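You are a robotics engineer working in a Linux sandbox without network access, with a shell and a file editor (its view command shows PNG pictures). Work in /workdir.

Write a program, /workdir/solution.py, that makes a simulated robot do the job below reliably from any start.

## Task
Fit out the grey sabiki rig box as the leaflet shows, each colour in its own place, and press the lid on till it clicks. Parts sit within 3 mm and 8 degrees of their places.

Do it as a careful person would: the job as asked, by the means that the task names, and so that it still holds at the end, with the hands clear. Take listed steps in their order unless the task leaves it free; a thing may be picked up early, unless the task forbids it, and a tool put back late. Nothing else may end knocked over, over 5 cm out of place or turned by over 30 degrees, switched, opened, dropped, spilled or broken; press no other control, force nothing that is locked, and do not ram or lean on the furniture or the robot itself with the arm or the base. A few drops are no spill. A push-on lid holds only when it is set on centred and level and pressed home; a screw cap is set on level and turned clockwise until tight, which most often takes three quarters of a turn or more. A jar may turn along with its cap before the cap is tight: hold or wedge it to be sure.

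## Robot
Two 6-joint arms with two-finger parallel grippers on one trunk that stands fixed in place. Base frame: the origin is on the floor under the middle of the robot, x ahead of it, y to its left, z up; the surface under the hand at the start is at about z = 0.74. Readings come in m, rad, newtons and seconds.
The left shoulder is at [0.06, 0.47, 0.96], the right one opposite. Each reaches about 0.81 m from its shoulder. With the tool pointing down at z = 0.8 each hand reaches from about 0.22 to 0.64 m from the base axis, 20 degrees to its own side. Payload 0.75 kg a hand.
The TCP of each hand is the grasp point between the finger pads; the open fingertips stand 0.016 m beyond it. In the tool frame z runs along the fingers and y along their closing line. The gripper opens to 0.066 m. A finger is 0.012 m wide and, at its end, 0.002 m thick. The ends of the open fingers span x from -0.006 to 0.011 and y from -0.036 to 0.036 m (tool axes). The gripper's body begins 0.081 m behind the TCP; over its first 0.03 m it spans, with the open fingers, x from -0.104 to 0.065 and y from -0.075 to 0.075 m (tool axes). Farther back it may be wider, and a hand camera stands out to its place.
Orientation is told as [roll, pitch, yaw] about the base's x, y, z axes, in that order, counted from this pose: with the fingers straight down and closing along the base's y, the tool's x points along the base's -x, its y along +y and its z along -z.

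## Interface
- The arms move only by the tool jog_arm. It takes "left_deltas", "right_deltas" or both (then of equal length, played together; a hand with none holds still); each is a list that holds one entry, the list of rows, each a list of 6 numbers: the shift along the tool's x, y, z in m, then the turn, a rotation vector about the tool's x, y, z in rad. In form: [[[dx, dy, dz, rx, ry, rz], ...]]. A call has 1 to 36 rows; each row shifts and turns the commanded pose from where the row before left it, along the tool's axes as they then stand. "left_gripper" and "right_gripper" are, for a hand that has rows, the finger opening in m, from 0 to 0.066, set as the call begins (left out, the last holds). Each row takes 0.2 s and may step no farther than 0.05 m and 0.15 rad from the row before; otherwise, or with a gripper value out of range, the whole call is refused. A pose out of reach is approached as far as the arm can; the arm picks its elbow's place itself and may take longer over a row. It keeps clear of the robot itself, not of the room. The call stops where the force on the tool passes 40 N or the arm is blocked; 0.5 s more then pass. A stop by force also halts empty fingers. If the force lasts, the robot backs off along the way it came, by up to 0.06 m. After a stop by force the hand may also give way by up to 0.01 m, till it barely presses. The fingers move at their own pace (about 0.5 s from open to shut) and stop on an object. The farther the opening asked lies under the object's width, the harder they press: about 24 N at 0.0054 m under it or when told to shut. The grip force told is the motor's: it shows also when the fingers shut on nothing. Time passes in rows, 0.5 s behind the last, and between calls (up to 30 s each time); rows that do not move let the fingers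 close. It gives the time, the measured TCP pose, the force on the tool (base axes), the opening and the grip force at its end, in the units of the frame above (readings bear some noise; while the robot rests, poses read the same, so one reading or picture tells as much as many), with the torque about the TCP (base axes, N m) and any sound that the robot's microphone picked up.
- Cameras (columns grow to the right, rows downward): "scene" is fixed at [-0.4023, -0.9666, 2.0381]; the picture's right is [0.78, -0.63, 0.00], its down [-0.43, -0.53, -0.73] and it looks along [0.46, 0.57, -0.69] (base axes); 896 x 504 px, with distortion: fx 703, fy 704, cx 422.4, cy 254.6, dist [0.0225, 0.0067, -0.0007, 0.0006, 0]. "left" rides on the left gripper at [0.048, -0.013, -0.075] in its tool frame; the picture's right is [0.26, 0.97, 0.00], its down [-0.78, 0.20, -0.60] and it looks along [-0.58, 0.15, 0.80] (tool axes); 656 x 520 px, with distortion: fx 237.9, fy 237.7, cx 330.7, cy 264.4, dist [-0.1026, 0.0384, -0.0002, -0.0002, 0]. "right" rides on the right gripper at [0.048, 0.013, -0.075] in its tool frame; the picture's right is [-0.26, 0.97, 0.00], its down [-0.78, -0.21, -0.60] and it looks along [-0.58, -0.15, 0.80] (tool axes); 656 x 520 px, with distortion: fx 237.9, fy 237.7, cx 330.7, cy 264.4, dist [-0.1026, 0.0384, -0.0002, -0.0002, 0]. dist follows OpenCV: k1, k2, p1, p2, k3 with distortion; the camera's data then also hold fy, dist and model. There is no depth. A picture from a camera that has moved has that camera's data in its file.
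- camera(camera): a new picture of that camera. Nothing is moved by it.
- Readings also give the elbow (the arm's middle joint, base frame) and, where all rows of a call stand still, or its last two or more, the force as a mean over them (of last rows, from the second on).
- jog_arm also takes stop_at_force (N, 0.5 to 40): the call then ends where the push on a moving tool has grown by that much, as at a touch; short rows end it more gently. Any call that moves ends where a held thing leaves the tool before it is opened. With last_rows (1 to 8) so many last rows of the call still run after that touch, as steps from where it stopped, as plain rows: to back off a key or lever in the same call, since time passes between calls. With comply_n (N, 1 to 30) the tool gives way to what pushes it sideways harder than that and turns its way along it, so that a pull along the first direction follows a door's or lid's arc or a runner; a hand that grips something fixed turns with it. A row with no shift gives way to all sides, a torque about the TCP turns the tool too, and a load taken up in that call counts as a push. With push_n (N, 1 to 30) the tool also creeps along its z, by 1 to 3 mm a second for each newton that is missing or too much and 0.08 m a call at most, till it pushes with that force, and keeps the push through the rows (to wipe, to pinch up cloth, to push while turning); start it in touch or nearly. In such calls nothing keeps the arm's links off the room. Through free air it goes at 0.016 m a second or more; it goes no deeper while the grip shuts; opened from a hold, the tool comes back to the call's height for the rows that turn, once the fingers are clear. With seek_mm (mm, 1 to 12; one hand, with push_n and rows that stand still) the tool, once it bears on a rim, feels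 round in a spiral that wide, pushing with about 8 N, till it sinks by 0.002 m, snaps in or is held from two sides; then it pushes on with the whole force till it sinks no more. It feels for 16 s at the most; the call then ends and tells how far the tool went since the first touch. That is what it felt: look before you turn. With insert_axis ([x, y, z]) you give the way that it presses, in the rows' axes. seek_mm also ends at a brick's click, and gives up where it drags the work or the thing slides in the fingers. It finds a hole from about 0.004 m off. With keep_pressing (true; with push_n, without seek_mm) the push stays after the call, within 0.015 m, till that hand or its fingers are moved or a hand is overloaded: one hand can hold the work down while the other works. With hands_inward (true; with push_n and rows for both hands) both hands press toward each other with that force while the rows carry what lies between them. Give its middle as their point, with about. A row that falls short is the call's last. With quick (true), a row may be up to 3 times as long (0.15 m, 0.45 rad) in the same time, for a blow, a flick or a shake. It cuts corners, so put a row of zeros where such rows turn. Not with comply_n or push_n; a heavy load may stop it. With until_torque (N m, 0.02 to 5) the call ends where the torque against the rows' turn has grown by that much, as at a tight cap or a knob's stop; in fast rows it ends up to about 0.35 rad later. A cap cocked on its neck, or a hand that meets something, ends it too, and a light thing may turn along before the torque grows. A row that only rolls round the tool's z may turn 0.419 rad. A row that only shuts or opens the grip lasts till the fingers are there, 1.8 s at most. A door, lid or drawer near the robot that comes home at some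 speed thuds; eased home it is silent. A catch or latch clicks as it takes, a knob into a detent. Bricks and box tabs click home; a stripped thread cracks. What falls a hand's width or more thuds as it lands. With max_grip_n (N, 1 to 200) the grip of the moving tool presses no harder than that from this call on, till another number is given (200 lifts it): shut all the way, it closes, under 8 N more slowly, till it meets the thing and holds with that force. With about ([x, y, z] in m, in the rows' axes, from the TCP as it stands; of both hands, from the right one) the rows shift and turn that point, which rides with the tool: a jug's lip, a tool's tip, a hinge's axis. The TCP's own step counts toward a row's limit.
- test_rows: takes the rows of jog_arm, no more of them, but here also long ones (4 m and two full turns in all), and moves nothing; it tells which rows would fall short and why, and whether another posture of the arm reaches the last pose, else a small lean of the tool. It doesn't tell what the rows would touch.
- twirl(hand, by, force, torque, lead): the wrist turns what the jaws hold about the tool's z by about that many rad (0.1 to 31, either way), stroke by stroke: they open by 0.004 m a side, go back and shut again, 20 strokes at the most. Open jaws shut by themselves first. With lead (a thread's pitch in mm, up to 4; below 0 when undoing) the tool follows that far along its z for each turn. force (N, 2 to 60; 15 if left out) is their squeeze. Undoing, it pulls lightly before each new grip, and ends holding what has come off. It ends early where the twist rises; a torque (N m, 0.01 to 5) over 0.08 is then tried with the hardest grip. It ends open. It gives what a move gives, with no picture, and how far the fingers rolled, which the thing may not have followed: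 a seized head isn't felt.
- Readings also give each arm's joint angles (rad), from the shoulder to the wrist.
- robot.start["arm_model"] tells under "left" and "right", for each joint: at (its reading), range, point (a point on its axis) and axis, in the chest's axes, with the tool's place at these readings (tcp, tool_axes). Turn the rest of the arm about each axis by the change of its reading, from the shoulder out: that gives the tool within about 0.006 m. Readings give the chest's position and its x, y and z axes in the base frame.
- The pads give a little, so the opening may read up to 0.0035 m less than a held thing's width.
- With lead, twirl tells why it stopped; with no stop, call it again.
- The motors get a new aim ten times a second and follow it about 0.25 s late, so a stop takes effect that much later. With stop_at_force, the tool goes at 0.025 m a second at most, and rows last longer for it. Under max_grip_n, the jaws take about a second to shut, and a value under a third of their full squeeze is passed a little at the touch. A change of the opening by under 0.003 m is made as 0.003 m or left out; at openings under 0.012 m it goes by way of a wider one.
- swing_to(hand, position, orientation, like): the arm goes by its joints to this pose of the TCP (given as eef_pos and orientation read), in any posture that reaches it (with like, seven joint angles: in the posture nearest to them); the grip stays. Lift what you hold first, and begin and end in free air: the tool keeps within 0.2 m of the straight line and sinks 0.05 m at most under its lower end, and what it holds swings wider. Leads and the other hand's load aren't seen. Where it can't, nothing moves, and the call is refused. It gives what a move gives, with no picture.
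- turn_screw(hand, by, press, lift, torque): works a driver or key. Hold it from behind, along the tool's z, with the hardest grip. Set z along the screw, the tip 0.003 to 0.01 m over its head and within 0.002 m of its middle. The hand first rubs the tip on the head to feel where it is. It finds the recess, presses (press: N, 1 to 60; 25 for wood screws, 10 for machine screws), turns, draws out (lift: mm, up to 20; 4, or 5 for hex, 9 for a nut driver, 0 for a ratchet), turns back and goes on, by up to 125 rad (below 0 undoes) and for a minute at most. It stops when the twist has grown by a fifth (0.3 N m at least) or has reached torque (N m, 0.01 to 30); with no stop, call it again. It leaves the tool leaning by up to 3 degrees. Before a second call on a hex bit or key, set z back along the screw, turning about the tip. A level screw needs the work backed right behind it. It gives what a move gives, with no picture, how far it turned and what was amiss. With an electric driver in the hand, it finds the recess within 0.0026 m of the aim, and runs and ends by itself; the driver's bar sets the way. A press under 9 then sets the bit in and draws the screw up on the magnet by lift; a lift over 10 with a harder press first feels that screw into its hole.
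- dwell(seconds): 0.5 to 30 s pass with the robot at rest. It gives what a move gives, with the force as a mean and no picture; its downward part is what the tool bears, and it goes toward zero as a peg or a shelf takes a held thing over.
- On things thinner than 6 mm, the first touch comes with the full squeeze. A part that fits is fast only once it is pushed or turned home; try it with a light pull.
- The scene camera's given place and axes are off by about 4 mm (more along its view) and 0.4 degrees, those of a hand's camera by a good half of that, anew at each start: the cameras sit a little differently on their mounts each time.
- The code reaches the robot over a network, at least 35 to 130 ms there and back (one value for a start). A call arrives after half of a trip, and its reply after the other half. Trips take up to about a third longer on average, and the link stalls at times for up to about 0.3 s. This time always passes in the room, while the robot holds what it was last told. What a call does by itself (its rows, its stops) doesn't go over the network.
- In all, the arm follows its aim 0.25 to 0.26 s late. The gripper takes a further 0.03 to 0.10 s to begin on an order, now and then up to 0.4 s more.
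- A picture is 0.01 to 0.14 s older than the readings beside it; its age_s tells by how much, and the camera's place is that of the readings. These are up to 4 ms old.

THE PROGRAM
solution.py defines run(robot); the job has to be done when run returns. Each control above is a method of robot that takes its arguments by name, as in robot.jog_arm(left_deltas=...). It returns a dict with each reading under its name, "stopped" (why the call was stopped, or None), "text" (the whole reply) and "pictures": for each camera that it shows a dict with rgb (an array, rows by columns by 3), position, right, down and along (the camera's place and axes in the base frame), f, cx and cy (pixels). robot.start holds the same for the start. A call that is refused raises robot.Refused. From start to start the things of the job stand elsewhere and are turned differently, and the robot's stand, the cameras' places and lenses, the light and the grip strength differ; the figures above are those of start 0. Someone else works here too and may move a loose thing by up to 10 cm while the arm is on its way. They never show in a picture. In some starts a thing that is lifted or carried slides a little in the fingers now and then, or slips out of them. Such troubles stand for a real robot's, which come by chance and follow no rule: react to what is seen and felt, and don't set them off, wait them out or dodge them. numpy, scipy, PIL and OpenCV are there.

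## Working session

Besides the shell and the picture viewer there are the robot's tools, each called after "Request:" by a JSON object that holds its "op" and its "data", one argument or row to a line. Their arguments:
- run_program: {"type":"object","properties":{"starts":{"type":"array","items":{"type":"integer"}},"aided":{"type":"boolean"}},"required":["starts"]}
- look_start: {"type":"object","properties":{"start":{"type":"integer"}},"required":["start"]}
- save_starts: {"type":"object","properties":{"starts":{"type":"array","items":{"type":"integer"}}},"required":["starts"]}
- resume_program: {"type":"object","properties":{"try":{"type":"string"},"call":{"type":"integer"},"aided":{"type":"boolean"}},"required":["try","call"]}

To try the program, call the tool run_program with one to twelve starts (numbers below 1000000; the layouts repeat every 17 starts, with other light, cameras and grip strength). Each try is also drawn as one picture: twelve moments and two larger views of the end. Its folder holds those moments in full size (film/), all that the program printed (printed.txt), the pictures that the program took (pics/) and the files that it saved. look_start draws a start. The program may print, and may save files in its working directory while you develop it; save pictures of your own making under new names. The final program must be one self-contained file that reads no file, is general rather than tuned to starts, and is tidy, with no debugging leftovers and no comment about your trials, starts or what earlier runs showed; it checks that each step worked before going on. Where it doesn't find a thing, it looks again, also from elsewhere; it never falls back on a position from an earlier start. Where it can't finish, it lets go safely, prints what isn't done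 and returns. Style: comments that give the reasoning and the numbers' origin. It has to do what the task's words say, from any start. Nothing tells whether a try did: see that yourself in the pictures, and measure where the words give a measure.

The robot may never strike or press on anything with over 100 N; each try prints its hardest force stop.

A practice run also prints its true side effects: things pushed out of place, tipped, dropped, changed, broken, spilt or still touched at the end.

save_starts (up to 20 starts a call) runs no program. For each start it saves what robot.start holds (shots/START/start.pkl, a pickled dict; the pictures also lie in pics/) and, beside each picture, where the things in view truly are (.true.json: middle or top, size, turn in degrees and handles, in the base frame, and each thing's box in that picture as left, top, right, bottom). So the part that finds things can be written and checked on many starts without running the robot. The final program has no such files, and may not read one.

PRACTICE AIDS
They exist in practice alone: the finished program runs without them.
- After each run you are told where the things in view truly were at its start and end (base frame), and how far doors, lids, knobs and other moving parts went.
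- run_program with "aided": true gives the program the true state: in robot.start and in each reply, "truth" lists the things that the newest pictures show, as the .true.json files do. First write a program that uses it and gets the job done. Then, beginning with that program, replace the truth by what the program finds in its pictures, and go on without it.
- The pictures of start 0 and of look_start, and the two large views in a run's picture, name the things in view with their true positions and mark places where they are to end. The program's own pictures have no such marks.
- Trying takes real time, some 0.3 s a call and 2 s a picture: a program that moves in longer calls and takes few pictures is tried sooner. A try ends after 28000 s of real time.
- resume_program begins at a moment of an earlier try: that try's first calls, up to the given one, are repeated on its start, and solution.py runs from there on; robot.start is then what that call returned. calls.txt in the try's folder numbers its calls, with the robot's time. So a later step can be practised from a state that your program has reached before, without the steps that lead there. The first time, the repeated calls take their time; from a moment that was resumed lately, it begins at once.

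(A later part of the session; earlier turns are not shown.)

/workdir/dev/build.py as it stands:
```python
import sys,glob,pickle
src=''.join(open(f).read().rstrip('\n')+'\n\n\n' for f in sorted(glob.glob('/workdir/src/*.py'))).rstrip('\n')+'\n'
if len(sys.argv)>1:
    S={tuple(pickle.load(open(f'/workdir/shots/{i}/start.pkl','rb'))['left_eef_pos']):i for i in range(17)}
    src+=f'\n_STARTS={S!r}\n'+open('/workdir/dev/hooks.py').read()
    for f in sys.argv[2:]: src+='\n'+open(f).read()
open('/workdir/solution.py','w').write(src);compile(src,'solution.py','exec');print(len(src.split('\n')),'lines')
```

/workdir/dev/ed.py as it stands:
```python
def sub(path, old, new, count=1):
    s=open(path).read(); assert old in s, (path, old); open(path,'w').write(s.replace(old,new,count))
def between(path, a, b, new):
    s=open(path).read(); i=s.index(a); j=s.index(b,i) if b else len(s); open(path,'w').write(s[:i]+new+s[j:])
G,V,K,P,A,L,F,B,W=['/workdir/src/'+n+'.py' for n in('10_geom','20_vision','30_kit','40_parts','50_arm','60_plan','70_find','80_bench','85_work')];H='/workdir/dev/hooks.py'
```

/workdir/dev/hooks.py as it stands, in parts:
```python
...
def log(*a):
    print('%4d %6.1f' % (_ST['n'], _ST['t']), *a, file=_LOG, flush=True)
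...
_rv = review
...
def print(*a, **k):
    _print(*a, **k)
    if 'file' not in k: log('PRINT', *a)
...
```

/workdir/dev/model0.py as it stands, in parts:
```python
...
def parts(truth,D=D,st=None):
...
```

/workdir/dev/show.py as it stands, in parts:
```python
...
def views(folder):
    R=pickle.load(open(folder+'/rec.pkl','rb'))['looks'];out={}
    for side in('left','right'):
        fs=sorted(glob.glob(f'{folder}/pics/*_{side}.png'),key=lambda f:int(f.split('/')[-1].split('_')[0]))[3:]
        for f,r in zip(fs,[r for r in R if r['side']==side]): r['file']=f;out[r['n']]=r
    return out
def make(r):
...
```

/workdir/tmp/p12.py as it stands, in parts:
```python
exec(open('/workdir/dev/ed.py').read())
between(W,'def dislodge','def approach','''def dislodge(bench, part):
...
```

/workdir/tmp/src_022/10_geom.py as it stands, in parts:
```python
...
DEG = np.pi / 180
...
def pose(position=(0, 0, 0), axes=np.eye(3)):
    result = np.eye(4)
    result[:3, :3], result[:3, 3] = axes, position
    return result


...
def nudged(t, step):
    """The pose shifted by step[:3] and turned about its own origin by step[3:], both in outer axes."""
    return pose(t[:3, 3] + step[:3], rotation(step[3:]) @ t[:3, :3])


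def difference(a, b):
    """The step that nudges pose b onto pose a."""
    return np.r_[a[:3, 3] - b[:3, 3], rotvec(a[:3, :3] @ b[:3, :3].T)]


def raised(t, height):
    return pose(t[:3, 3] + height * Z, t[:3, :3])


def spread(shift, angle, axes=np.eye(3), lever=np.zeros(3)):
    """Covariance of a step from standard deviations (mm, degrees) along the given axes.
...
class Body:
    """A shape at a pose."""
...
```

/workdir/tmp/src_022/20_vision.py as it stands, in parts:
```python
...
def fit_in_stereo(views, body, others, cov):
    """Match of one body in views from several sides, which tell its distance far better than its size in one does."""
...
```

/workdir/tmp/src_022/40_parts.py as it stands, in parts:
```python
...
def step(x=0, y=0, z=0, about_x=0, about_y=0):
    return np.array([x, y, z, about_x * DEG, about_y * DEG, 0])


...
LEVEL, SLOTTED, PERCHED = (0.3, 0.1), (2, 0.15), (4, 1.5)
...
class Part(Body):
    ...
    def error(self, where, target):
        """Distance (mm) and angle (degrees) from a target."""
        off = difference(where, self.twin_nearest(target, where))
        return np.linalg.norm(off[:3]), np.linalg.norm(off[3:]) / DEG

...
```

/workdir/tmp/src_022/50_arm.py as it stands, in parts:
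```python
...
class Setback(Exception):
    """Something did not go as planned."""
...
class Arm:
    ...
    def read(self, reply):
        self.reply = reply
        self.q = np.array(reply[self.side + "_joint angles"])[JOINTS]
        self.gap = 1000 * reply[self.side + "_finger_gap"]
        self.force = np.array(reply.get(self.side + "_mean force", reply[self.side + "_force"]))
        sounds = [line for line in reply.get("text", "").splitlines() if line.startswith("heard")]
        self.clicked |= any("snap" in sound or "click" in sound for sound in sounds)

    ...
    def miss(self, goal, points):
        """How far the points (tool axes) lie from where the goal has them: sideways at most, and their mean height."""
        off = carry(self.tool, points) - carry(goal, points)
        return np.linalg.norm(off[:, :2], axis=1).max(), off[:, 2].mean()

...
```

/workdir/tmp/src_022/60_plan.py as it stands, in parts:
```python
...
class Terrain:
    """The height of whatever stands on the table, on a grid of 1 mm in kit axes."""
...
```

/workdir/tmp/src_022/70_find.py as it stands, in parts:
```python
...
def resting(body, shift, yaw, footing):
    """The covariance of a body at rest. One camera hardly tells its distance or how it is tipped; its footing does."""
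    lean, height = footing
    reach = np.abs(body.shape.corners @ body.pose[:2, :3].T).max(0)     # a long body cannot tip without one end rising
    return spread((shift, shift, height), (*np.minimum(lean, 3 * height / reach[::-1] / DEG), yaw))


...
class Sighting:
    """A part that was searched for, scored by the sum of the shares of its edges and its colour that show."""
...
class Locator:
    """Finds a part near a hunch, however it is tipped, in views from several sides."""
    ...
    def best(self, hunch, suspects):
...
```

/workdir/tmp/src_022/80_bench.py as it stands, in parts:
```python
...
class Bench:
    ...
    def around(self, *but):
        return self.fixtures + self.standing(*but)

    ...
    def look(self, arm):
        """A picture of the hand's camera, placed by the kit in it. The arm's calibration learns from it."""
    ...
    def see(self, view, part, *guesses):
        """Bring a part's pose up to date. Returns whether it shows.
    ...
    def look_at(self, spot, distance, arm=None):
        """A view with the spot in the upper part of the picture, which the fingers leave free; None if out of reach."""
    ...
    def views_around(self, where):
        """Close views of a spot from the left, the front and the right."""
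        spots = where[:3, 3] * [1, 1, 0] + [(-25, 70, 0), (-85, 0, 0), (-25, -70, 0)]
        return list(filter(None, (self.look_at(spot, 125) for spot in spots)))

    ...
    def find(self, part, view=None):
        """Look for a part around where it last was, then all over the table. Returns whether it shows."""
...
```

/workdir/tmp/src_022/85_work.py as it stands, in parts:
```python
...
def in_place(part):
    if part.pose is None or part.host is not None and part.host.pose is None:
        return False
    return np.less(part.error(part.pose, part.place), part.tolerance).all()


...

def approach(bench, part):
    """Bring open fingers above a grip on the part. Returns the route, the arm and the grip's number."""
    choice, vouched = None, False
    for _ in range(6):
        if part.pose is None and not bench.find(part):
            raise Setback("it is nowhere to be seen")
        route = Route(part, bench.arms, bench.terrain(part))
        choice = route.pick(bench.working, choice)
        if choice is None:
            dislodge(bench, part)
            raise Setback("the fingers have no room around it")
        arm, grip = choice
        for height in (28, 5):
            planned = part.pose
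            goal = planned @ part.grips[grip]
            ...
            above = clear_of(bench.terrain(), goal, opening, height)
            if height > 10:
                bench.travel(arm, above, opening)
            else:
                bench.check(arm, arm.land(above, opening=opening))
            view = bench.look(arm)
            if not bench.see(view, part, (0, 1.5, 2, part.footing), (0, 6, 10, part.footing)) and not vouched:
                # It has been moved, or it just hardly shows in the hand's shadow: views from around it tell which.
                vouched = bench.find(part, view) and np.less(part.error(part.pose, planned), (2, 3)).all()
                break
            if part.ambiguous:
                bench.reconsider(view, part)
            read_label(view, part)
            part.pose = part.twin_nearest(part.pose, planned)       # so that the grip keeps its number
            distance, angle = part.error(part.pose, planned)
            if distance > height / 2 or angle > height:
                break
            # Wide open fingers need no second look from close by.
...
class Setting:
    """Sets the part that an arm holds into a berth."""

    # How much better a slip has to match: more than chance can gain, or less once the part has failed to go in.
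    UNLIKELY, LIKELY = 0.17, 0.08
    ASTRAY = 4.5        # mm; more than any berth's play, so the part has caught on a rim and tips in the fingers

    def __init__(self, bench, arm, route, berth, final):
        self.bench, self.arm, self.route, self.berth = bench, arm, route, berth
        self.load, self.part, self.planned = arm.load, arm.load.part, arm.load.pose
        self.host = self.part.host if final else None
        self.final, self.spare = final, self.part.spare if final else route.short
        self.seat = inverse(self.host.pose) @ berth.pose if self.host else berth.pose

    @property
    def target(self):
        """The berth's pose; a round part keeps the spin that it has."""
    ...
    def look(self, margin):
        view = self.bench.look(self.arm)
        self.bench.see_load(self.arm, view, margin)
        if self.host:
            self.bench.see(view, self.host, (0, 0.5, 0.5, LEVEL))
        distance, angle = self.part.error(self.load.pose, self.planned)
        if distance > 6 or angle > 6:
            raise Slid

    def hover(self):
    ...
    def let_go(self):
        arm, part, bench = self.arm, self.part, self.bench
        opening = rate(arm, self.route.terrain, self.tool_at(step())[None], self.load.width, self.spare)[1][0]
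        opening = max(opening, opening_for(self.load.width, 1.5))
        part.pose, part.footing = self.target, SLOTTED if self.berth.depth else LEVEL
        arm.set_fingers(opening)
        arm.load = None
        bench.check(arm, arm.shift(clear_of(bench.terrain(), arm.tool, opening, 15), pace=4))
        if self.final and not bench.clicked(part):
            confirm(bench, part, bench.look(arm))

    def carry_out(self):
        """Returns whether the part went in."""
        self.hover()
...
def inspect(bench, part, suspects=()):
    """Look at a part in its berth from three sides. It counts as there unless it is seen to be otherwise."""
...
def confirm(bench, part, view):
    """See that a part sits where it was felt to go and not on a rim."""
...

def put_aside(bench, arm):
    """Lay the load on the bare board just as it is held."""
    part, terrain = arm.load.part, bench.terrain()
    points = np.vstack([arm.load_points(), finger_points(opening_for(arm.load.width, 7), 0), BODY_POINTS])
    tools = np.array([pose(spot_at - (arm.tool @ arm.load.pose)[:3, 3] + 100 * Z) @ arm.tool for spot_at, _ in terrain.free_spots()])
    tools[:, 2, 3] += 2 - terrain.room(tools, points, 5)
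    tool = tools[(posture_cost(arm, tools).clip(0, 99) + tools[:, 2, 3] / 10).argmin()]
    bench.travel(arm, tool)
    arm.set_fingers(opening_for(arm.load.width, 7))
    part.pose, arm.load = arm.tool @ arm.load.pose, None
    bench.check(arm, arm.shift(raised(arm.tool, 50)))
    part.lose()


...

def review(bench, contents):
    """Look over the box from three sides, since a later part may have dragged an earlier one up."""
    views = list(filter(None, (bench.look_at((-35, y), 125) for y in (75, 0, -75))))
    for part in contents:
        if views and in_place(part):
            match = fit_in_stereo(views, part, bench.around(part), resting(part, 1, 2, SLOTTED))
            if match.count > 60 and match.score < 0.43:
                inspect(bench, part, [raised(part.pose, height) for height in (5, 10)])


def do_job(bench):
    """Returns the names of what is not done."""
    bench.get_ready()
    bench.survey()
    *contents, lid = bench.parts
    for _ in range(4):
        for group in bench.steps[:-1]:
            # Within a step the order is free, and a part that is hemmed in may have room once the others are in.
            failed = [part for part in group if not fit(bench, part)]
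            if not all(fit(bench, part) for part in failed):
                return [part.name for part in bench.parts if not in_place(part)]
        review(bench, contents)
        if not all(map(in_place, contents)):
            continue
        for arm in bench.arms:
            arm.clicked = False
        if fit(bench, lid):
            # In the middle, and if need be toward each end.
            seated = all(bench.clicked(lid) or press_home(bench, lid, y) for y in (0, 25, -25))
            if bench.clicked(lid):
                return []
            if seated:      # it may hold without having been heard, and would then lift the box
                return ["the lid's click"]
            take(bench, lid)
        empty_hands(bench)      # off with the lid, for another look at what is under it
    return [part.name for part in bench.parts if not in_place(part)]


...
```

```bash
cd /workdir && cat src/70_find.py && cat tmp/t23.py && cat dev/hooks.py
```

```text
# ------------------------------------------------------------------ finding things

def locate_kit(view, kit):
    """The kit's pose in the base frame from the scene camera, or None. The view is left in kit axes."""
    # It lies within the arms' reach on the table, whose top is at 740 mm, and faces the robot.
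    seeds = [pose((450, y, 740 - TABLE_Z), rotation(Z * yaw * DEG)) for y in (0, -90, 90) for yaw in range(-30, 31, 10)]
    view.pose = view.told
    best = max((align(view, [Body(kit.shape, seed)], [], seed, spread((60, 60, 5), (0.3, 0.3, 4))) for seed in seeds),
               key=lambda match: match.score)
    view.pose = inverse(best.pose) @ view.told
    if fit_camera(view, [kit], [], np.eye(4), spread(6, 0.5)).score < 0.25:
        return None
    return view.told @ inverse(view.pose)


def locate_easel(view, kit):
    """The leaflet's easel, which stands somewhere behind the board, or None."""
    best = max((fit_body(view, Body(EASEL, pose((165, y, TABLE_Z + 1))), [kit], spread((25, 40, 0.5), (0.1, 0.3, 6)))
                for y in (-120, -40, 40, 120)), key=lambda match: match.score)
    return Body(EASEL, best.pose) if best.score > 0.35 else None


WARM = (np.log(np.add(BOARD, DARK)) - np.log(np.add(BOARD, DARK)).mean()).astype(np.float32)       # the board's tint


class Tints:
    """Tells how much the pixels of a view look like a colour, in the light that the kit is seen in."""

    PITCH = 4       # px between the rays that sample the known bodies

    def __init__(self, view, bodies):
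        columns, rows = (np.arange((self.PITCH - 1) / 2, size, self.PITCH) for size in view.size)
        pixels = np.stack(np.meshgrid(columns, rows), -1).reshape(-1, 2)
        _, colour, owner = cast(bodies + view.hand, view.eye, view.rays(pixels))
        board = (colour == BOARD).all(1)
        self.gain = np.median(view.colours(pixels[board]) / BOARD, 0) if board.sum() > 30 else np.ones(3)
        self.logs = np.log(cv2.GaussianBlur(view.rgb, (0, 0), 0.7) + DARK)

        def as_picture(values):
            return cv2.resize(values.reshape(len(rows), len(columns), -1).astype(np.float32), tuple(view.size))

        # Nothing is to be looked for on the fingers, or on the leaflet with its pictures of the parts.
        hidden = np.array([body.shape is EASEL for body in bodies] + [True] * len(view.hand) + [False])[owner]
        self.free = 1 - cv2.dilate(as_picture(hidden), np.ones((7, 7)))
        self.known = as_picture(colour)
        self.explained = cv2.dilate(self.like(self.known), np.ones((5, 5)))

    def like(self, colour, mirror=0.0):
        """From 0 to 1 for each pixel. The colour may have taken on the board's tint by the share 'mirror'."""
        wanted = np.log(np.minimum(self.gain * colour, 255) + DARK).astype(np.float32)
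        ratio = self.logs - wanted
        shade = ratio.mean(-1)
        tint = ratio - shade[..., None]
        tint -= (tint @ WARM / (WARM @ WARM)).clip(0, mirror)[..., None] * WARM
        tint = (tint ** 2).sum(-1)
        # Shadows and side faces are darker by up to half; strong colours vary the most in their tint.
        width = 0.04 + 0.25 * wanted.std(-1)
        return (1 + tint / width ** 2 + ((shade + 0.25) / 0.5) ** 2) ** -3 * self.free

    def odds(self, colour):
        """From 0 to 1, how much better the colour (None for holes) accounts for each pixel than the known bodies do."""
        if colour is None:
            return self.pits()
        like = self.like(colour, mirror=float(np.ptp(colour) < 20))     # lead and white plastic reflect the board
        # In the grey box, a darker or lighter grey may be mere light and shade.
        kin = cv2.dilate((unit(self.known) @ unit(colour) > 0.998).astype(np.float32), np.ones((5, 5))) * (max(colour) < 150)
        return (like / (like + np.maximum(self.explained, 3 * like * kin) + 0.01)).astype(np.float32)

    def pits(self):
        """From 0 to 1, how much each pixel lies in a small dark patch that the known bodies do not account for."""
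        seen, known = (cv2.morphologyEx(logs.mean(-1), cv2.MORPH_BLACKHAT, np.ones((31, 31))).clip(0, 0.5) / 0.5
                       for logs in (self.logs, np.log(self.known + DARK)))
        return 0.7 * seen * (1 - 0.7 * cv2.dilate(known, np.ones((5, 5)))) * self.free      # weaker evidence than a colour


def resting(body, shift, yaw, footing):
    """The covariance of a body at rest. One camera hardly tells its distance or how it is tipped; its footing does."""
    lean, height = footing
    reach = np.abs(body.shape.corners @ body.pose[:2, :3].T).max(0)     # a long body cannot tip without one end rising
    return spread((shift, shift, height), (*np.minimum(lean, 3 * height / reach[::-1] / DEG), yaw))


def fit_at_rest(view, part, where, others, shift, yaw, footing):
    body = Body(part.shape, where)
    return fit_body(view, body, others, resting(body, shift, yaw, footing), view.hand)


def outline_scores(view, odds, corners):
    """How well outlines, each given by a set of corners, enclose a patch of high odds."""
    pixels = view.pixels(corners)
    ways = np.array([level(angle)[:2] for angle in range(0, 360, 30)])
    rim = np.take_along_axis(pixels, (pixels @ ways.T).argmax(1)[..., None], 1)
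    rim = np.concatenate([rim, (rim + np.roll(rim, 1, 1)) / 2], 1)
    middle = rim.mean(1, keepdims=True)
    inside = np.mean([lookup(odds, middle + share * (rim - middle)).mean(1) for share in (0.85, 0.7, 0.4)], 0)
    outside = lookup(odds, middle + 1.15 * (rim - middle) + 2 * unit(rim - middle)).mean(1)
    return (inside - 0.5 * outside) * (view.shows(rim).mean(1) > 0.7)


def patch_scores(view, odds, patches, poses):
    return np.mean([outline_scores(view, odds, patch @ np.swapaxes(poses[:, :3, :3], 1, 2) + poses[:, None, :3, 3])
                    for patch in patches], 0)


def guesses(view, part, rest, odds, patches, terrain, grid):
    """Scores and poses of the part at rest, at any point of the grid, whose patches best match the odds."""
    middle = carry(rest, patches[len(patches) // 2].mean(0))
    rest = pose(-middle * [1, 1, 0]) @ rest         # so that it spins about that patch
    if np.median(np.ptp(patches[0], axis=0)) > 25:
        grid = grid[(grid % 6 < 3).all(1)]          # for a large patch, fewer spots go farther
    spots = np.c_[grid, terrain.under(grid, 5)]
    pixels = view.pixels(spots + middle * Z)
    in_view = view.shows(pixels) & (unit(spots - view.eye) @ view.pose[:3, 2] > 0.4) & (spots[:, 2] < 60)
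    blobs = cv2.GaussianBlur(odds, (0, 0), 4) - 0.7 * cv2.blur(odds, (45, 45))
    blobs -= 0.6 * cv2.dilate(blobs, np.ones((21, 21)))      # so that one bright streak does not take all the spots
    spots = spots[np.argsort(np.where(in_view, -lookup(blobs, pixels), 9))[:300]]
    turns = np.array(part.distinct(spins(Z, 48 if part.shape.radius > 40 else 24) @ rest))
    poses = products(np.array([pose(spot) for spot in spots]), turns)
    poses = poses[terrain.room(poses, part.shape.points[::len(part.shape.points) // 40], 0) > -5]
    if not len(poses):
        return
    scores = patch_scores(view, odds, patches, poses)
    scores -= 0.2 * (poses[:, 2, 3] - rest[2, 3] > FLOOR_Z + 1)         # few things come to rest on top of others
    least = max(0.15, 0.6 * scores.max())
    for _ in range(5):
        if scores.max() > least:
            best = poses[scores.argmax()]
            yield scores.max(), best
            scores[np.linalg.norm(poses[:, :3, 3] - best[:3, 3], axis=1) < max(10, part.shape.radius / 2.5)] = 0


def label_vote(view, part, where):
    """From -1 to 1, how well the side that faces the camera shows the part's label the right way round."""
    for face, label in part.labels:
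        if unit(carry(inverse(where @ face), view.eye))[2] > 0.2:
            up, right = np.meshgrid(*(np.arange(-size / 4 - 3.5, size / 4 + 3.5, 0.5) for size in label.shape), indexing="ij")
            points = carry(where @ face, np.stack([right, -up, 0 * up], -1))
            patch = view.colours(view.pixels(points)).mean(-1)
            return float(cv2.matchTemplate(patch, label, cv2.TM_CCOEFF_NORMED).max())
    return 0.0


def read_label(view, part):
    """Turn the part's pose to a look-alike whose label shows clearly better."""
    votes = [(label_vote(view, part, alike), alike) for alike in part.look_alikes(part.pose)]
    vote, alike = max(votes, key=lambda entry: entry[0])
    if vote > max(0.6, votes[0][0] + 0.08):
        part.pose = alike


def tell_apart(view, part, others, where, footing):
    """The best match among the poses in which the part would fill about the same space."""
    matches = [fit_at_rest(view, part, alike, others, 1.5, 2, footing) for alike in part.look_alikes(where)]
    return max(matches, key=lambda m: m.count * (m.score - 0.3 + 0.5 * label_vote(view, part, m.pose)))


def all_guesses(view, part, terrain, tints, hunch):
    """Scores, poses and footings: in the part's berths and at rest anywhere else, or only at and around a hunch."""
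    rests = []
    for rest in part.rests:
        if not any(np.abs((np.abs(rest[2, :3]) - np.abs(other[2, :3])) @ part.half) < 2 for other in rests):
            rests.append(rest)
    berths = [berth.pose for berth in part.relays] + [part.place] * (part.host is None or part.host.pose is not None)
    berths = [(where, SLOTTED) for where in berths if terrain.under(where[:3, 3], 0) < where[2, 3] + 12 * (part.host is not None)]
    grid = np.mgrid[-260:260:3, -480:480:3].reshape(2, -1).T
    if hunch:
        berths = [(hunch.pose, hunch.footing)]
        grid = grid[np.linalg.norm(grid - hunch.pose[:2, 3], axis=1) < 15 + part.shape.radius]
    for colour, patches in part.keys:
        odds = tints.odds(colour)
        for where, footing in berths:
            score = patch_scores(view, odds, patches, where[None])[0]
            # An upright white plate takes on the colour of what is around it, so its edges have to do.
            if hunch or score > 0.1 or score and np.array_equal(colour, WHITE):
                yield max(score, 0.1), where, footing
        for rest in rests:
            for score, where in guesses(view, part, rest, odds, patches, terrain, grid):
                yield score, where, LEVEL if where[2, 3] - rest[2, 3] < 1 else PERCHED


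class Sighting:
    """A part that was searched for, scored by the sum of the shares of its edges and its colour that show."""

    SURE, LIKELY, FAINT = 1.1, 0.7, 0.6

    def __init__(self, where=None, footing=None, score=LIKELY, edges=0.0):
        self.pose, self.footing, self.score, self.edges = where, footing, score, edges


def count_near(spots, where):
    return sum(np.linalg.norm(where[:3, 3] - spot_at) < 12 for spot_at in spots)


def search(view, part, others, terrain, best, hunch=None, known=None):
    """The better of the given sighting and the part's best match in the view.

    With a list of known spots, any other that is worth a closer look will do, though few of the edges match.
    """
    least = part.least_score if known is None else 0.2
    for outline, where, footing in all_guesses(view, part, terrain, Tints(view, others), hunch):
        match = fit_at_rest(view, part, where, others, 3, 8, footing)
        promising = match.score > least - 0.15 and match.score + outline > best.score - 0.3
        if promising and not count_near(known or (), match.pose):
            match = tell_apart(view, part, others, match.pose, footing)
            # The few edges of a part that would be mostly hidden are easily matched by chance.
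            bare = len(Edges(view, [Body(part.shape, match.pose)], [])) + 1
            score = match.score + outline - max(0.6 - match.count / bare, 0) - 0.25 * count_near(part.mirages, match.pose)
            if match.score > least and match.count >= (12 if footing == SLOTTED else 20) and score > best.score:
                best = Sighting(match.pose, footing, score, match.score)
        if best.score > Sighting.SURE + 0.2 and not hunch:
            break
    return best


def shaken(poses, copies, shift, angle):
    """Each pose, and copies of it that are shifted and turned at random by about so many mm and degrees."""
    steps = RANDOM.normal(size=(len(poses), copies, 6)) * np.repeat([shift, angle * DEG], 3)
    steps[:, 0] = 0
    result, steps = np.repeat(poses, copies, 0), steps.reshape(-1, 6)
    result[:, :3, 3] += steps[:, :3]
    result[:, :3, :3] = Rotation.from_rotvec(steps[:, 3:]).as_matrix() @ result[:, :3, :3]
    return result


class Locator:
    """Finds a part near a hunch, however it is tipped, in views from several sides."""

    def __init__(self, views, part, others, terrain):
        self.views, self.part, self.others, self.terrain = views, part, others, terrain
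        tints = [Tints(view, others) for view in views]
        self.odds = [[each.odds(colour) for each in tints] for colour, _ in part.keys]
        self.points = part.shape.points[::len(part.shape.points) // 120 + 1]

    def outlines(self, poses):
        """For each of the part's keys, how well the poses enclose it."""
        return np.array([np.mean([patch_scores(view, odds, patches, poses) for view, odds in zip(self.views, maps)], 0)
                         for (_, patches), maps in zip(self.part.keys, self.odds)])

    def unreal(self, poses):
        """By how many mm, beyond 1.5, the poses lie inside something or hang in the air."""
        sunk = -self.terrain.room(poses, self.points * (1 - 1.5 / self.part.half), 0)
        return np.maximum(sunk, self.terrain.room(poses, self.points, 1.5) - 1.5).clip(0)

    def tipped_poses(self, seeds):
        """Poses that touch the terrain are shaken and sifted by their outline, till three unlike ones are left."""
        def sifted(poses):
            return poses[np.argsort(0.03 * self.unreal(poses) - self.outlines(poses).mean(0))]

        poses = np.concatenate([shaken(seeds, 4000 // len(seeds), *sizes) for sizes in ((10, 15), (10, 90), (25, 40))])
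        poses[:, 2, 3] -= self.terrain.room(poses, self.points, 0)
        for shift in (5, 3, 2, 1.2):
            poses = shaken(sifted(poses)[:120], 16, shift, 1.5 * shift / self.part.shape.radius / DEG)
        found = []
        for where in sifted(poses)[:400]:
            if len(found) < 3 and all(np.greater(self.part.error(where, other), (6, 20)).any() for other in found):
                found.append(where)
        return found

    def judge(self, where, footing, berthed):
        """The merit and the sighting of a pose after a fit of its edges. In a berth it may lie below the terrain."""
        part, body = self.part, Body(self.part.shape, where)
        match = fit_in_stereo(self.views, body, self.others, spread(3, 8) if footing == PERCHED else resting(body, 2, 3, footing))
        merit = match.score + 0.5 * np.mean([label_vote(view, part, match.pose) for view in self.views])
        # The more freedom a pose has, the better it matches by chance; and few things come down on their heads.
        merit -= 0.1 * (footing == PERCHED) - 0.05 * min(part.righted(match.pose)[2, 2], 0)
        merit -= 0 if berthed else 0.02 * self.unreal(match.pose[None])[0]
        score = match.score + self.outlines(match.pose[None]).max() - 0.25 * count_near(part.mirages, match.pose)
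        where = part.righted(match.pose) if footing == PERCHED else match.pose
        return merit * min(match.count / 100, 1), Sighting(where, footing, score, match.score)

    def best(self, hunch, suspects):
        alikes, berthed = np.array(self.part.look_alikes(hunch.pose)), hunch.footing == SLOTTED
        results = [self.judge(where, hunch.footing, berthed) for where in alikes]
        results += [self.judge(where, PERCHED, berthed) for where in suspects]
        results += [self.judge(alike, PERCHED, False) for where in self.tipped_poses(alikes)
                    for alike in self.part.look_alikes(where)]
        merits = np.array([merit for merit, _ in results])
        merits[0] += 0.04       # the hunch stands unless it is clearly beaten
        return results[merits.argmax()][1]
import sys;ARGS=sys.argv[1:];sys.argv=['x']
exec(open('/workdir/dev/show.py').read())
import collections
D=collections.defaultdict(list)
for f in sorted(glob.glob('runs/017_*')+glob.glob('runs/02[02]_*')):
    ns=[int(l.split()[0]) for l in open(f+'/log.txt') if ' review ' in l]
    if not ns: continue
    V=views(f);ks=[k for k in sorted(V) if k<=ns[0]][-3:];vs=[make(V[k]) for k in ks];v=vs[-1]
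    for i,p in enumerate(v.parts[:-1]):
        if p.pose is None: continue
        others=v.fix+[q for q in v.parts if q is not p and q.pose is not None]
        seat=p.twin_nearest(p.place if p.host is None else p.pose,p.pose)
        b=Body(p.shape,seat);m0=fit_in_stereo(vs,b,others,resting(b,1,2,SLOTTED))
        ms=[fit_in_stereo(vs,Body(p.shape,nudged(seat,s)),others,spread(2,6)) for s in (step(z=3),step(z=3,about_y=10),step(z=3,about_y=-10))]
        m=max(ms,key=lambda m:m.score);d=difference(m.pose,p.twin_nearest(seat,m.pose))
        tilt=np.degrees(np.arccos(np.clip(m.pose[2,:3]@p.twin_nearest(seat,m.pose)[2,:3],-1,1)))
        D[i].append((d[2],tilt,m0.score,m.score,m0.count,f[5:].replace('_start',':')))
pickle.dump(D,open('tmp/t23.pkl','wb'))
for i,r in D.items():
    a=np.array([x[:5] for x in r]);r.sort(key=lambda x:-x[0])
    print(v.parts[i].name,len(r),'dz %.1f±%.1f'%(a[:,0].mean(),a[:,0].std()),'tilt90 %.0f'%np.percentile(a[:,1],90),'gain %.2f max %.2f'%(np.median(a[:,3]-a[:,2]),(a[:,3]-a[:,2]).max()),'|',' '.join('%.1f/%.0f°/%.2f>%.2f/%d(%s)'%x for x in r[:3]))


# ================================================================== development only
import sys, pickle as _pk, time as _tm, traceback as _tb
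np.set_printoptions(suppress=True, linewidth=220, precision=2)
_LOG = open('log.txt', 'w'); _REC = {'looks': [], 'sends': []}; _ST = {'n': 0, 't': 0, 'truth': {}, 'bench': None}
def log(*a):
    print('%4d %6.1f' % (_ST['n'], _ST['t']), *a, file=_LOG, flush=True)
def _dump():
    _pk.dump(_REC, open('rec.pkl', 'wb'))
def _fmt(d): return '(%s | %s)' % (' '.join('%.1f' % x for x in d[:3]), ' '.join('%.1f' % x for x in d[3:] / DEG))
class _Proxy:
    def __init__(s, r):
        s._r = r; s.start = r.start; s.Refused = r.Refused; s._see(r.start)
    def _see(s, rep):
        _ST['t'] = rep.get('t', _ST['t'])
        tr = rep.get('truth') or []
        for t in (tr['things'] if isinstance(tr, dict) else tr):
            _ST['truth'][t['name']] = t
    def __getattr__(s, k):
        def f(**kw):
            rep = getattr(s._r, k)(**kw); _ST['n'] += 1; s._see(rep)
            if rep.get('stopped'): log('STOPPED', rep['stopped'])
            for line in rep.get('text', '').split('\n'):
                if any(w in line for w in ('sound', 'click', 'thud', 'heard', 'crack')): log('SOUND', line)
            return rep
        return f
def _wrap(cls, name, after):
    old = getattr(cls, name) if cls else globals()[name]
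    def new(*a, **k):
        r = old(*a, **k); after(r, *a, **k); return r
    if cls: setattr(cls, name, new)
    else: globals()[name] = new
_send = Arm.send
def _send2(s, aims, opening=None, **o):
    q0, a0, t0 = s.q.copy(), s.aim.copy(), _ST['t']
    r = _send(s, aims, opening, **o)
    _REC['sends'].append(dict(n=_ST['n'], side=s.side, q0=q0, a0=a0, aims=np.array(aims), q=s.q.copy(), sag=s.sag.copy(), t0=t0, t=_ST['t'], o=o, opening=opening, load=s.load and s.load.part.name,
                              reply={k: v for k, v in s.reply.items() if k not in ('pictures', 'truth')}))
    return r
Arm.send = _send2
def _after_follow(r, s, tools, learn=False, **k):
    log('    ' + ('land ' if learn else 'move '), s.side[0], 'at', s.tool[:3, 3].round(1), 'off', _fmt(difference(s.tool, tools[-1])), 'lag', (1e3 * (s.q - s.links.joints(s.aim))).round().astype(int), 'sag', (1e3 * s.sag).round().astype(int), 'F', s.reply[s.side + '_force'], 'gap %.1f' % s.gap)
    _ST['goal'] = tools[-1]
_wrap(Arm, 'follow', _after_follow)
_wrap(Arm, 'set_fingers', lambda r, s, o, **k: log('    fingers', s.side[0], '%.1f -> %.1f' % (o, s.gap), 'N', s.reply[s.side + '_finger_force'], k))
_wrap(Bench, 'travel', lambda r, b, s, goal, *a, **k: log('  travel', s.side[0], goal[:3, 3].round(), 'z', goal[:3, 2], 'q', s.q))
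_fc = fit_camera; _FC = []
def fit_camera(*a, **k):
    m = _fc(*a, **k); _FC.append(m.score); return m
_look = Bench.look
def _look2(b, arm):
    T0 = arm.tool; _FC.clear(); v = _look(b, arm); v.score = max(_FC); _ST['bench'] = b
    log('   look', arm.side[0], 'score %.2f' % v.score, '*' * (len(_FC) - 1), 'news', _fmt(difference(arm.tool, T0)), 'off', _fmt(difference(arm.tool, _ST['goal'])))
    v.rec = dict(n=_ST['n'], side=arm.side, pose=v.pose, tool=arm.tool, gap=arm.gap, load=arm.load and arm.load.part.name, which=arm.load and int(arm.load.part.name == 'short divider' and arm.load.part.berth.pose[1, 3] < 0), in_hand=arm.load and arm.load.pose, score=v.score,
                 parts=[(p.name, p.pose) for p in b.parts], easel=[f.pose for f in b.fixtures[1:]], mount=arm.mount, q=arm.q.copy())
    _REC['looks'].append(v.rec)
    return v
Bench.look = _look2
_fb = fit_body; _FB = []
def fit_body(*a, **k):
    m = _fb(*a, **k); _FB.append('%.2f/%d' % (m.score, m.count)); return m
_see = Bench.see
def _see2(b, v, p, *c, **k):
    P = p.pose; _FB.clear(); r = _see(b, v, p, *c, **k)
    log('   see', p.name, r, *_FB, 'moved', _fmt(difference(p.pose, P)), 'at', p.pose[:3, 3].round(1), p.footing)
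    if hasattr(v, 'rec'): v.rec['parts'] = [(p.name, p.pose) for p in b.parts]
    return r
Bench.see = _see2
_sl = Bench.see_load
def _sl2(b, arm, v, m):
    L = arm.load; P = L.seat; _FB.clear(); r = _sl(b, arm, v, m)
    log('   load', m, *_FB, 'SLIPPED' if L.seat is not P else '', 'from grip', _fmt(difference(L.pose, L.gripped)), 'at', (arm.tool @ L.pose)[:3, 3].round(1)); v.rec['in_hand'] = L.pose
    return r
Bench.see_load = _sl2
_fs = fit_in_stereo
def fit_in_stereo(*a, **k):
    m = _fs(*a, **k); _FB.append('S%.2f' % m.score); return m
_cf = confirm
def confirm(b, p, v):
    P = p.pose; _FB.clear(); _cf(b, p, v)
    log('   confirm', p.name, *_FB[:30], 'moved', p.pose is not None and _fmt(difference(p.pose, P)), p.footing)
    v.rec['parts'] = [(p.name, p.pose) for p in b.parts]
_rv = review
def review(b, c):
    _FB.clear(); _rv(b, c); log('   review', *_FB)
_wrap(Bench, 'fit_mount', lambda r, b, arm: log('mount', arm.side, arm.mount[:3, 3]))
_wrap(Bench, 'sort_winders', lambda r, b, v, w: log('winders', ''.join(p.name[0] for p in sorted([p for p in b.parts if 'winder' in p.name], key=lambda p: p.pose[1, 3])) == 'ybrpgot', [(p.name[:3], int(p.pose[1, 3])) for p in b.parts if 'winder' in p.name]))
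_wrap(Route, 'pick', lambda r, s, *a: log(' pick', s.part.name, r and (r[0].side, int(r[1]), float(s.part.widths[r[1]]), s.short)))
_wrap(Route, 'berth_for', lambda r, s, *a: log(' berth', r and (r[0].pose[:3, 3].round(1), r[1])))
_wrap(Setting, 'passes', lambda r, s, o, *a, **k: log('   passes', _fmt(o), r, 'part off', _fmt(difference(s.arm.tool @ s.load.pose, s.target))))
def _pp(T): return 'None' if T is None else '%s z%s x%s' % (T[:3, 3].round(1), T[:3, 2].round(2), T[:3, 0].round(2))
_wrap(Bench, 'examine', lambda r, b, p, h, s=(), views=None: log('   examine', p.name, '%.2f/%.2f' % (r.edges, r.score), _pp(r.pose), r.footing, 'hunch', _pp(h.pose)))
_wrap(None, 'search', lambda r, v, p, o, t, b, h=None, known=None: r is not b and log('   search' + ' again' * bool(h), p.name, '%.2f' % r.score, _pp(r.pose), r.footing))
_ta = tell_apart
def tell_apart(v, p, o, w, f):
    _FB.clear(); r = _ta(v, p, o, w, f)
    if len(_FB) > 1 and sys._getframe(1).f_code.co_name != 'search': log('   apart', p.name, *_FB, 'label %.2f' % label_vote(v, p, r.pose), 'turned %.0f' % p.error(r.pose, w)[1])
    return r
_wrap(Arm, 'bear_down', lambda r, s, f: log('    bear', f, s.tool[:3, 3].round(1), 'z', s.tool[:3, 2], 'F', s.force, 'M', s.reply.get(s.side + '_moment'), 'lag', (1e3 * (s.q - s.links.joints(s.aim))).round().astype(int)))
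_wrap(Setting, 'go_in', lambda r, s, a: log('  GO_IN', s.part.name, r, 'height', 0, 'final' if s.final else 'relay'))
_wrap(Setting, 'line_up', lambda r, s, m: log('  lined up', 'part off', _fmt(difference(s.arm.tool @ s.load.pose, s.target))))
_wrap(None, 'dislodge', lambda r, b, p: log('  DISLODGED', p.name))
def _after_fit(r, b, p, *a):
    if _ST.get(id(p)) == id(p.pose): return
    _ST[id(p)] = id(p.pose)
    log('== FIT', p.name, r, None if p.pose is None or p.host is not None and p.host.pose is None else _fmt(difference(p.pose, p.twin_nearest(p.place, p.pose)))); _dump()
_wrap(None, 'fit', _after_fit)
_print = print
def print(*a, **k):
    _print(*a, **k)
    if 'file' not in k: log('PRINT', *a)
def true_find(b, part, view=None):
    T = _ST['truth']
    if part.name == 'lid': part.pose = pose((-25, -255, 23)); return
    if part.name not in T: raise Setback('no truth')
    ref = _ST['origin']; t = T[part.name]
    R = rotation(Z * (t['yaw'] + 90) * DEG)
    if t['tilt'] > 45: R = rotation(Z * t['yaw'] * DEG) @ rotation(X * np.pi / 2)
    part.pose = pose(1000 * np.array(t['centre']) - ref, R)
_run = run
def run(robot):
    robot = _Proxy(robot)
    key = tuple(robot.start['left_eef_pos']); st = _STARTS.get(key); _ST['start'] = st
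    if st is not None: _ST['origin'] = np.array([480 + 50 * (st == 15), 10 - 50 * (st == 0) + 50 * (st in (1, 8, 10, 15)), 758.])
    try:
        globals().get('experiment', _run)(robot)
    except Exception:
        log(_tb.format_exc()); _print(_tb.format_exc()[-600:])
    finally:
        log('END'); _dump()
```

```bash
cd /workdir && sed -n 1,196p src/10_geom.py | grep -n "^def \|^class " ; grep -n "def nudged" -A8 src/10_geom.py; grep -n "def difference" -A6 src/10_geom.py; grep -n "def fit_in_stereo" -A22 src/20_vision.py; cat src/30_kit.py
```

```text
17:def unit(v):
22:def rotation(vector):
31:def rotvec(matrix):
35:def pose(position=(0, 0, 0), axes=np.eye(3)):
41:def turn(vector):
45:def inverse(t):
49:def carry(t, points):
53:def squared_up(axes):
58:def nudged(t, step):
63:def difference(a, b):
68:def raised(t, height):
72:def spread(shift, angle, axes=np.eye(3), lever=np.zeros(3)):
85:class Solid:
127:def block(xs, ys, zs, colour, **options):
132:def lathe(profile, colour, at=(0, 0), facets=32, **options):
140:def spot(radius, at, z, colour):
145:class Shape:
162:class Body:
171:def cast(bodies, eye, rays):
58:def nudged(t, step):
59-    """The pose shifted by step[:3] and turned about its own origin by step[3:], both in outer axes."""
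60-    return pose(t[:3, 3] + step[:3], rotation(step[3:]) @ t[:3, :3])
61-
62-
63-def difference(a, b):
64-    """The step that nudges pose b onto pose a."""
65-    return np.r_[a[:3, 3] - b[:3, 3], rotvec(a[:3, :3] @ b[:3, :3].T)]
66-
63:def difference(a, b):
64-    """The step that nudges pose b onto pose a."""
65-    return np.r_[a[:3, 3] - b[:3, 3], rotvec(a[:3, :3] @ b[:3, :3].T)]
66-
67-
68-def raised(t, height):
69-    return pose(t[:3, 3] + height * Z, t[:3, :3])
246:def fit_in_stereo(views, body, others, cov):
247-    """Match of one body in views from several sides, which tell its distance far better than its size in one does."""
248-    where = body.pose
249-    for reaches in ((8, 4), (4, 2.5)):
250-        edge_sets = [Edges(view, [Body(body.shape, where)], others, shun=view.hand, shadow=SHADOW) for view in views]
251-        match = refine(edge_sets, where, np.zeros(6), cov, reaches, prior=body.pose)
252-        where = match.pose
253-    return match
254-
255-
256-def fit_camera(view, bodies, others, frame, cov, shun=()):
257-    """Correct the view's pose by bodies that are known to stand still.
258-
259-    The camera rides on the frame, as do the shunned bodies (the fingers and what they hold);
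260-    all are moved. Returns the match of the frame.
261-    """
262-    def ride(world_motion):
263-        back = inverse(world_motion)
264-        view.pose = back @ view.pose
265-        for body in shun:
266-            body.pose = back @ body.pose
267-        return back
268-
# ------------------------------------------------------------------ the kit
# Kit axes: the origin lies on the board under the middle of the box, y runs along the box
# to the robot's left, z is up. Sizes were measured in close pictures of the kit; colours
# are those of a level face in plain light, and only their ratios count.

BACKGROUND, TABLE, BOARD = (150, 140, 130), (122, 137, 112), (218, 172, 118)
GREY, WOOD, BRASS, WHITE = (98, 96, 93), (165, 114, 70), (215, 175, 95), (240, 235, 225)

TABLE_Z, FLOOR_Z, SHOULDER_Z, LIP_Z = -18, 4, 18, 24
BAY_X, DIVIDER_X, WINDER_X = -31.5, -11, 19.5       # the three rows of the box, front to back
SLOT_YS = range(90, -91, -30)
GROOVE_YS, RING_YS = (6, -71), (-16, -49)

# Where the board's holders keep the parts that are not loose.
STAND_X, STAND_YS = -15, range(151, 356, 34)
STRIP_X, STRIP_YS = -155, {8: 270, 7: 190, 6: 310, 5: 230}      # by the sinker's radius
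CLIP_X, CLIP_YS = -140, (-20, -65)
RAIL_X, RAIL_Y = 80, -250


def kit_shape():
    """The table, the board with its holders, and the empty box."""
    solids = [block((-245, 500), (-900, 700), (-40, TABLE_Z), TABLE, drawn=False),
              block((-194.6, 104.4), (-379.3, 379.3), (TABLE_Z, 0), BOARD),
              block((-47, 47), (-108, 108), (0, FLOOR_Z), (62, 60, 58), drawn=False),
              block((STAND_X - 25, STAND_X + 25), (151, 355), (0, 0.1), (55, 42, 28), drawn=False),
              block((STRIP_X - 14.2, STRIP_X + 14.2), (170, 330), (0, 12), WOOD, shade=0.55)]
    solids += [spot(r + 1.3, (STRIP_X, y), 12, (50, 35, 25)) for r, y in STRIP_YS.items()]
    for y in RING_YS:
        solids += [lathe([(14.2, FLOOR_Z), (14.2, 14.5)], GREY, (BAY_X, y), shade=0.25),
                   spot(11.9, (BAY_X, y), 14.5, (45, 45, 44))]

    def add(colour, xs, ys, zs):
        solids.append(block(xs, ys, zs, colour, shade=0.35 if colour == GREY else 0.5))

    for s in (-1, 1):
        def band(middle, near, far):
            return middle + s * near, middle + s * far

        for x, y, zs in ((53.5, 114.5, (0, SHOULDER_Z)), (50, 111, (SHOULDER_Z, LIP_Z))):
            add(GREY, band(0, 47, x), (-y, y), zs)
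            add(GREY, (-x, x), band(0, 108, y), zs)
        add(GREY, (-47, -16), band(0, 105, 108), (FLOOR_Z, 16))
        add(GREY, band(DIVIDER_X, 2.9, 4.9), (-108, 108), (FLOOR_Z, 10))
        for y in SLOT_YS:
            add(GREY, (-6, 47), band(y, 8.9, 11), (FLOOR_Z, 20))
        for y in GROOVE_YS:
            add(GREY, (-47, -16), band(y, 2.9, 4.9), (FLOOR_Z, 16))
        add(WOOD, band(0, 54.4, 65.9), (-25, 25), (0, 9))
        add(WOOD, (-25, 25), band(0, 115.5, 127), (0, 9))
        for e in (-1, 1):
            add(GREY, band(DIVIDER_X, 2.9, 4.9), (e * 104, e * 108), (FLOOR_Z, LIP_Z))
            solids += [spot(3, (s * 60.1, e * 16), 9, BRASS), spot(3, (e * 16, s * 121.2), 9, BRASS)]
            add(WOOD, band(RAIL_X, 2.2, 8), (RAIL_Y + e * 65, RAIL_Y + e * 95), (0, 12))
        add(WOOD, band(STAND_X, 25.4, 33.1), (137.2, 369.4), (0, 13.8))
        for y in STAND_YS:
            add(WOOD, (STAND_X - 25.4, STAND_X + 25.4), band(y, 9.4, 13.2), (0, 14))
        for y in CLIP_YS:
            add(WOOD, (CLIP_X - 17, CLIP_X + 17), band(y, 1.8, 8), (0, 12))
    return Shape(solids)
```

```bash
cd /workdir && cat > tmp/p24.py <<'EOF'
exec(open('/workdir/dev/ed.py').read())
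sub(W,'''def approach(bench, part):
    """Bring open fingers above a grip on the part. Returns the route, the arm and the grip's number."""
    choice, vouched = None, False
    for _ in range(6):
        if part.pose is None and not bench.find(part):
            raise Setback("it is nowhere to be seen")
''','''def look_for(bench, part, view=None):
    if not bench.find(part, view):
        raise Setback("it is nowhere to be seen")
    if in_place(part) and not part.snaps:
        raise Setback("it is in its place after all")


def approach(bench, part):
    """Bring open fingers above a grip on the part. Returns the route, the arm and the grip's number."""
    choice, vouched = None, False
    for _ in range(6):
        if part.pose is None:
            look_for(bench, part)
''')
sub(W,'''                vouched = bench.find(part, view) and np.less(part.error(part.pose, planned), (2, 3)).all()
''','''                look_for(bench, part, view)
                vouched = np.less(part.error(part.pose, planned), (2, 3)).all()
''')
sub(W,'''            self.bench.see(view, self.host, (0, 0.5, 0.5, LEVEL))
''','''            self.bench.see(view, self.host, (0, 0.5, 0.5, LEVEL))
            # The errors of many looks must not add up to much more than the host's play in its bay.
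            off = difference(self.host.pose, self.host.place)
            self.host.pose = nudged(self.host.place, off.clip(-self.HOST_PLAY, self.HOST_PLAY))
''')
sub(W,'''tips in the fingers

    def __init__''','''tips in the fingers
    HOST_PLAY = np.array([1.2, 2, 0.3, 0.5 * DEG, 0.5 * DEG, 1.2 * DEG])

    def __init__''')
sub(W,'''        part.pose, part.footing = self.target, SLOTTED if self.berth.depth else LEVEL
''','''        felt_high = self.miss(step())[1] > 2.5      # friction may stop it there, but so may a corner on the rail
        part.pose, part.footing = self.target, SLOTTED if self.berth.depth else LEVEL
''')
sub(W,'''            confirm(bench, part, bench.look(arm))
''','''            confirm(bench, part, bench.look(arm))
            if felt_high and in_place(part) and not part.snaps:
                review(bench, [part], bench.views_around(part.pose))
''')
between(W,'def review(bench, contents):','def do_job','')
sub(W,'''def put_aside(bench, arm):''','''def review(bench, parts, views):
    """See from several sides that parts sit all the way down, as one camera cannot. A closer look settles any doubt."""
    for part in parts:
        if views and in_place(part):
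            others = bench.around(part)
            seated = fit_in_stereo(views, part, others, resting(part, 1, 2, SLOTTED))
            # With its front or rear edge on the 6 mm rail, a part of the front row is 3 mm high and tipped by 10 degrees.
            perched = max((fit_in_stereo(views, Body(part.shape, nudged(part.pose, step(z=3, about_y=tip))), others, spread(2, 6))
                           for tip in (0, 10, -10)), key=lambda match: match.score)
            high = perched.score > seated.score + 0.15 and perched.pose[2, 3] > part.pose[2, 3] + 1.8
            if high or seated.count > 60 and seated.score < 0.43:
                inspect(bench, part, [perched.pose] + [raised(part.pose, height) for height in (5, 10)])


def put_aside(bench, arm):''')
sub(W,'''        review(bench, contents)
''','''        # A later part may have dragged an earlier one up.
        review(bench, contents, list(filter(None, (bench.look_at((-35, y), 125) for y in (75, 0, -75)))))
''')
sub(H,'''def review(b, c):
    _FB.clear(); _rv(b, c); log('   review', *_FB)''','''def review(b, c, vs):
    _FB.clear(); _rv(b, c, vs); log('   review' if len(c) > 1 else '   recheck ' + c[0].name, *_FB[:80])''')
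EOF
python3 tmp/p24.py && python3 dev/build.py dev && time python3 dev/fake.py 5 | tail -5; grep -c Traceback tmp/fake/log.txt; grep -n "recheck\|review" tmp/fake/log.txt | cut -c1-200
```

```text
2493 lines
Not done: the lid's click
0
689: 356  736.6    review S0.82 S0.82 S0.82 S0.82 S0.75 S0.75 S0.74 S0.74 S0.75 S0.75 S0.75 S0.74 S0.73 S0.73 S0.73 S0.74 S0.73 S0.72 S0.74 S0.71 S0.81 S0.83 S0.84 S0.83 S0.82 S0.82 S0.82 S0.82 S0.83 
real	1m39.047s
user	1m24.766s
sys	0m16.854s
```

```bash
cd /workdir && cat > tmp/t24.py <<'EOF'
import sys;ARGS=sys.argv[1:];sys.argv=['x']
exec(open('/workdir/dev/show.py').read())
for f in ARGS:
    f=glob.glob('runs/'+f)[0]
    ns=[int(l.split()[0]) for l in open(f+'/log.txt') if ' review ' in l]
    V=views(f);ks=[k for k in sorted(V) if k<=ns[0]][-3:];vs=[make(V[k]) for k in ks];v=vs[-1]
    for i in (6,7,8):
        p=v.parts[i]
        others=v.fix+[q for q in v.parts if q is not p and q.pose is not None]
        seat=p.pose
        m0=fit_in_stereo(vs,p,others,resting(p,1,2,SLOTTED))
        m=max((fit_in_stereo(vs,Body(p.shape,nudged(seat,step(z=3,about_y=t))),others,spread(2,6)) for t in (0,10,-10)),key=lambda m:m.score)
        T=Terrain([q for q in v.parts if q is not p and q.pose is not None],Terrain(v.fix))
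        s=Locator(vs,p,others,T).best(Sighting(seat,SLOTTED),[m.pose]+[raised(seat,h) for h in (5,10)])
        print(f,p.name,'%.2f %.2f dz %.1f'%(m0.score,m.score,m.pose[2,3]-seat[2,3]),'->',s.footing,np.round(p.error(s.pose,p.place),1),'%.2f'%s.edges)
EOF
python3 tmp/t24.py 022_start167 022_start168 022_start169
```

```text
runs/022_start167 short divider 0.85 0.87 dz -0.3 -> (2, 0.15) [0.3 1.7] 0.85
runs/022_start167 short divider 0.61 0.91 dz 2.7 -> (4, 1.5) [ 2.9 13.1] 0.91
runs/022_start167 snap carton 0.61 0.62 dz -0.5 -> (2, 0.15) [0.6 1.3] 0.61
runs/022_start168 short divider 0.89 0.90 dz -0.1 -> (2, 0.15) [1.  3.3] 0.89
runs/022_start168 short divider 0.92 0.92 dz -0.1 -> (2, 0.15) [0.4 1.3] 0.92
runs/022_start168 snap carton 0.68 0.69 dz -0.4 -> (2, 0.15) [1.2 0.8] 0.68
runs/022_start169 short divider 0.81 0.82 dz -0.3 -> (2, 0.15) [0.8 2.5] 0.81
runs/022_start169 short divider 0.84 0.84 dz -0.1 -> (2, 0.15) [0.4 1.9] 0.84
runs/022_start169 snap carton 0.61 0.62 dz -0.4 -> (2, 0.15) [0.8 1. ] 0.61
```

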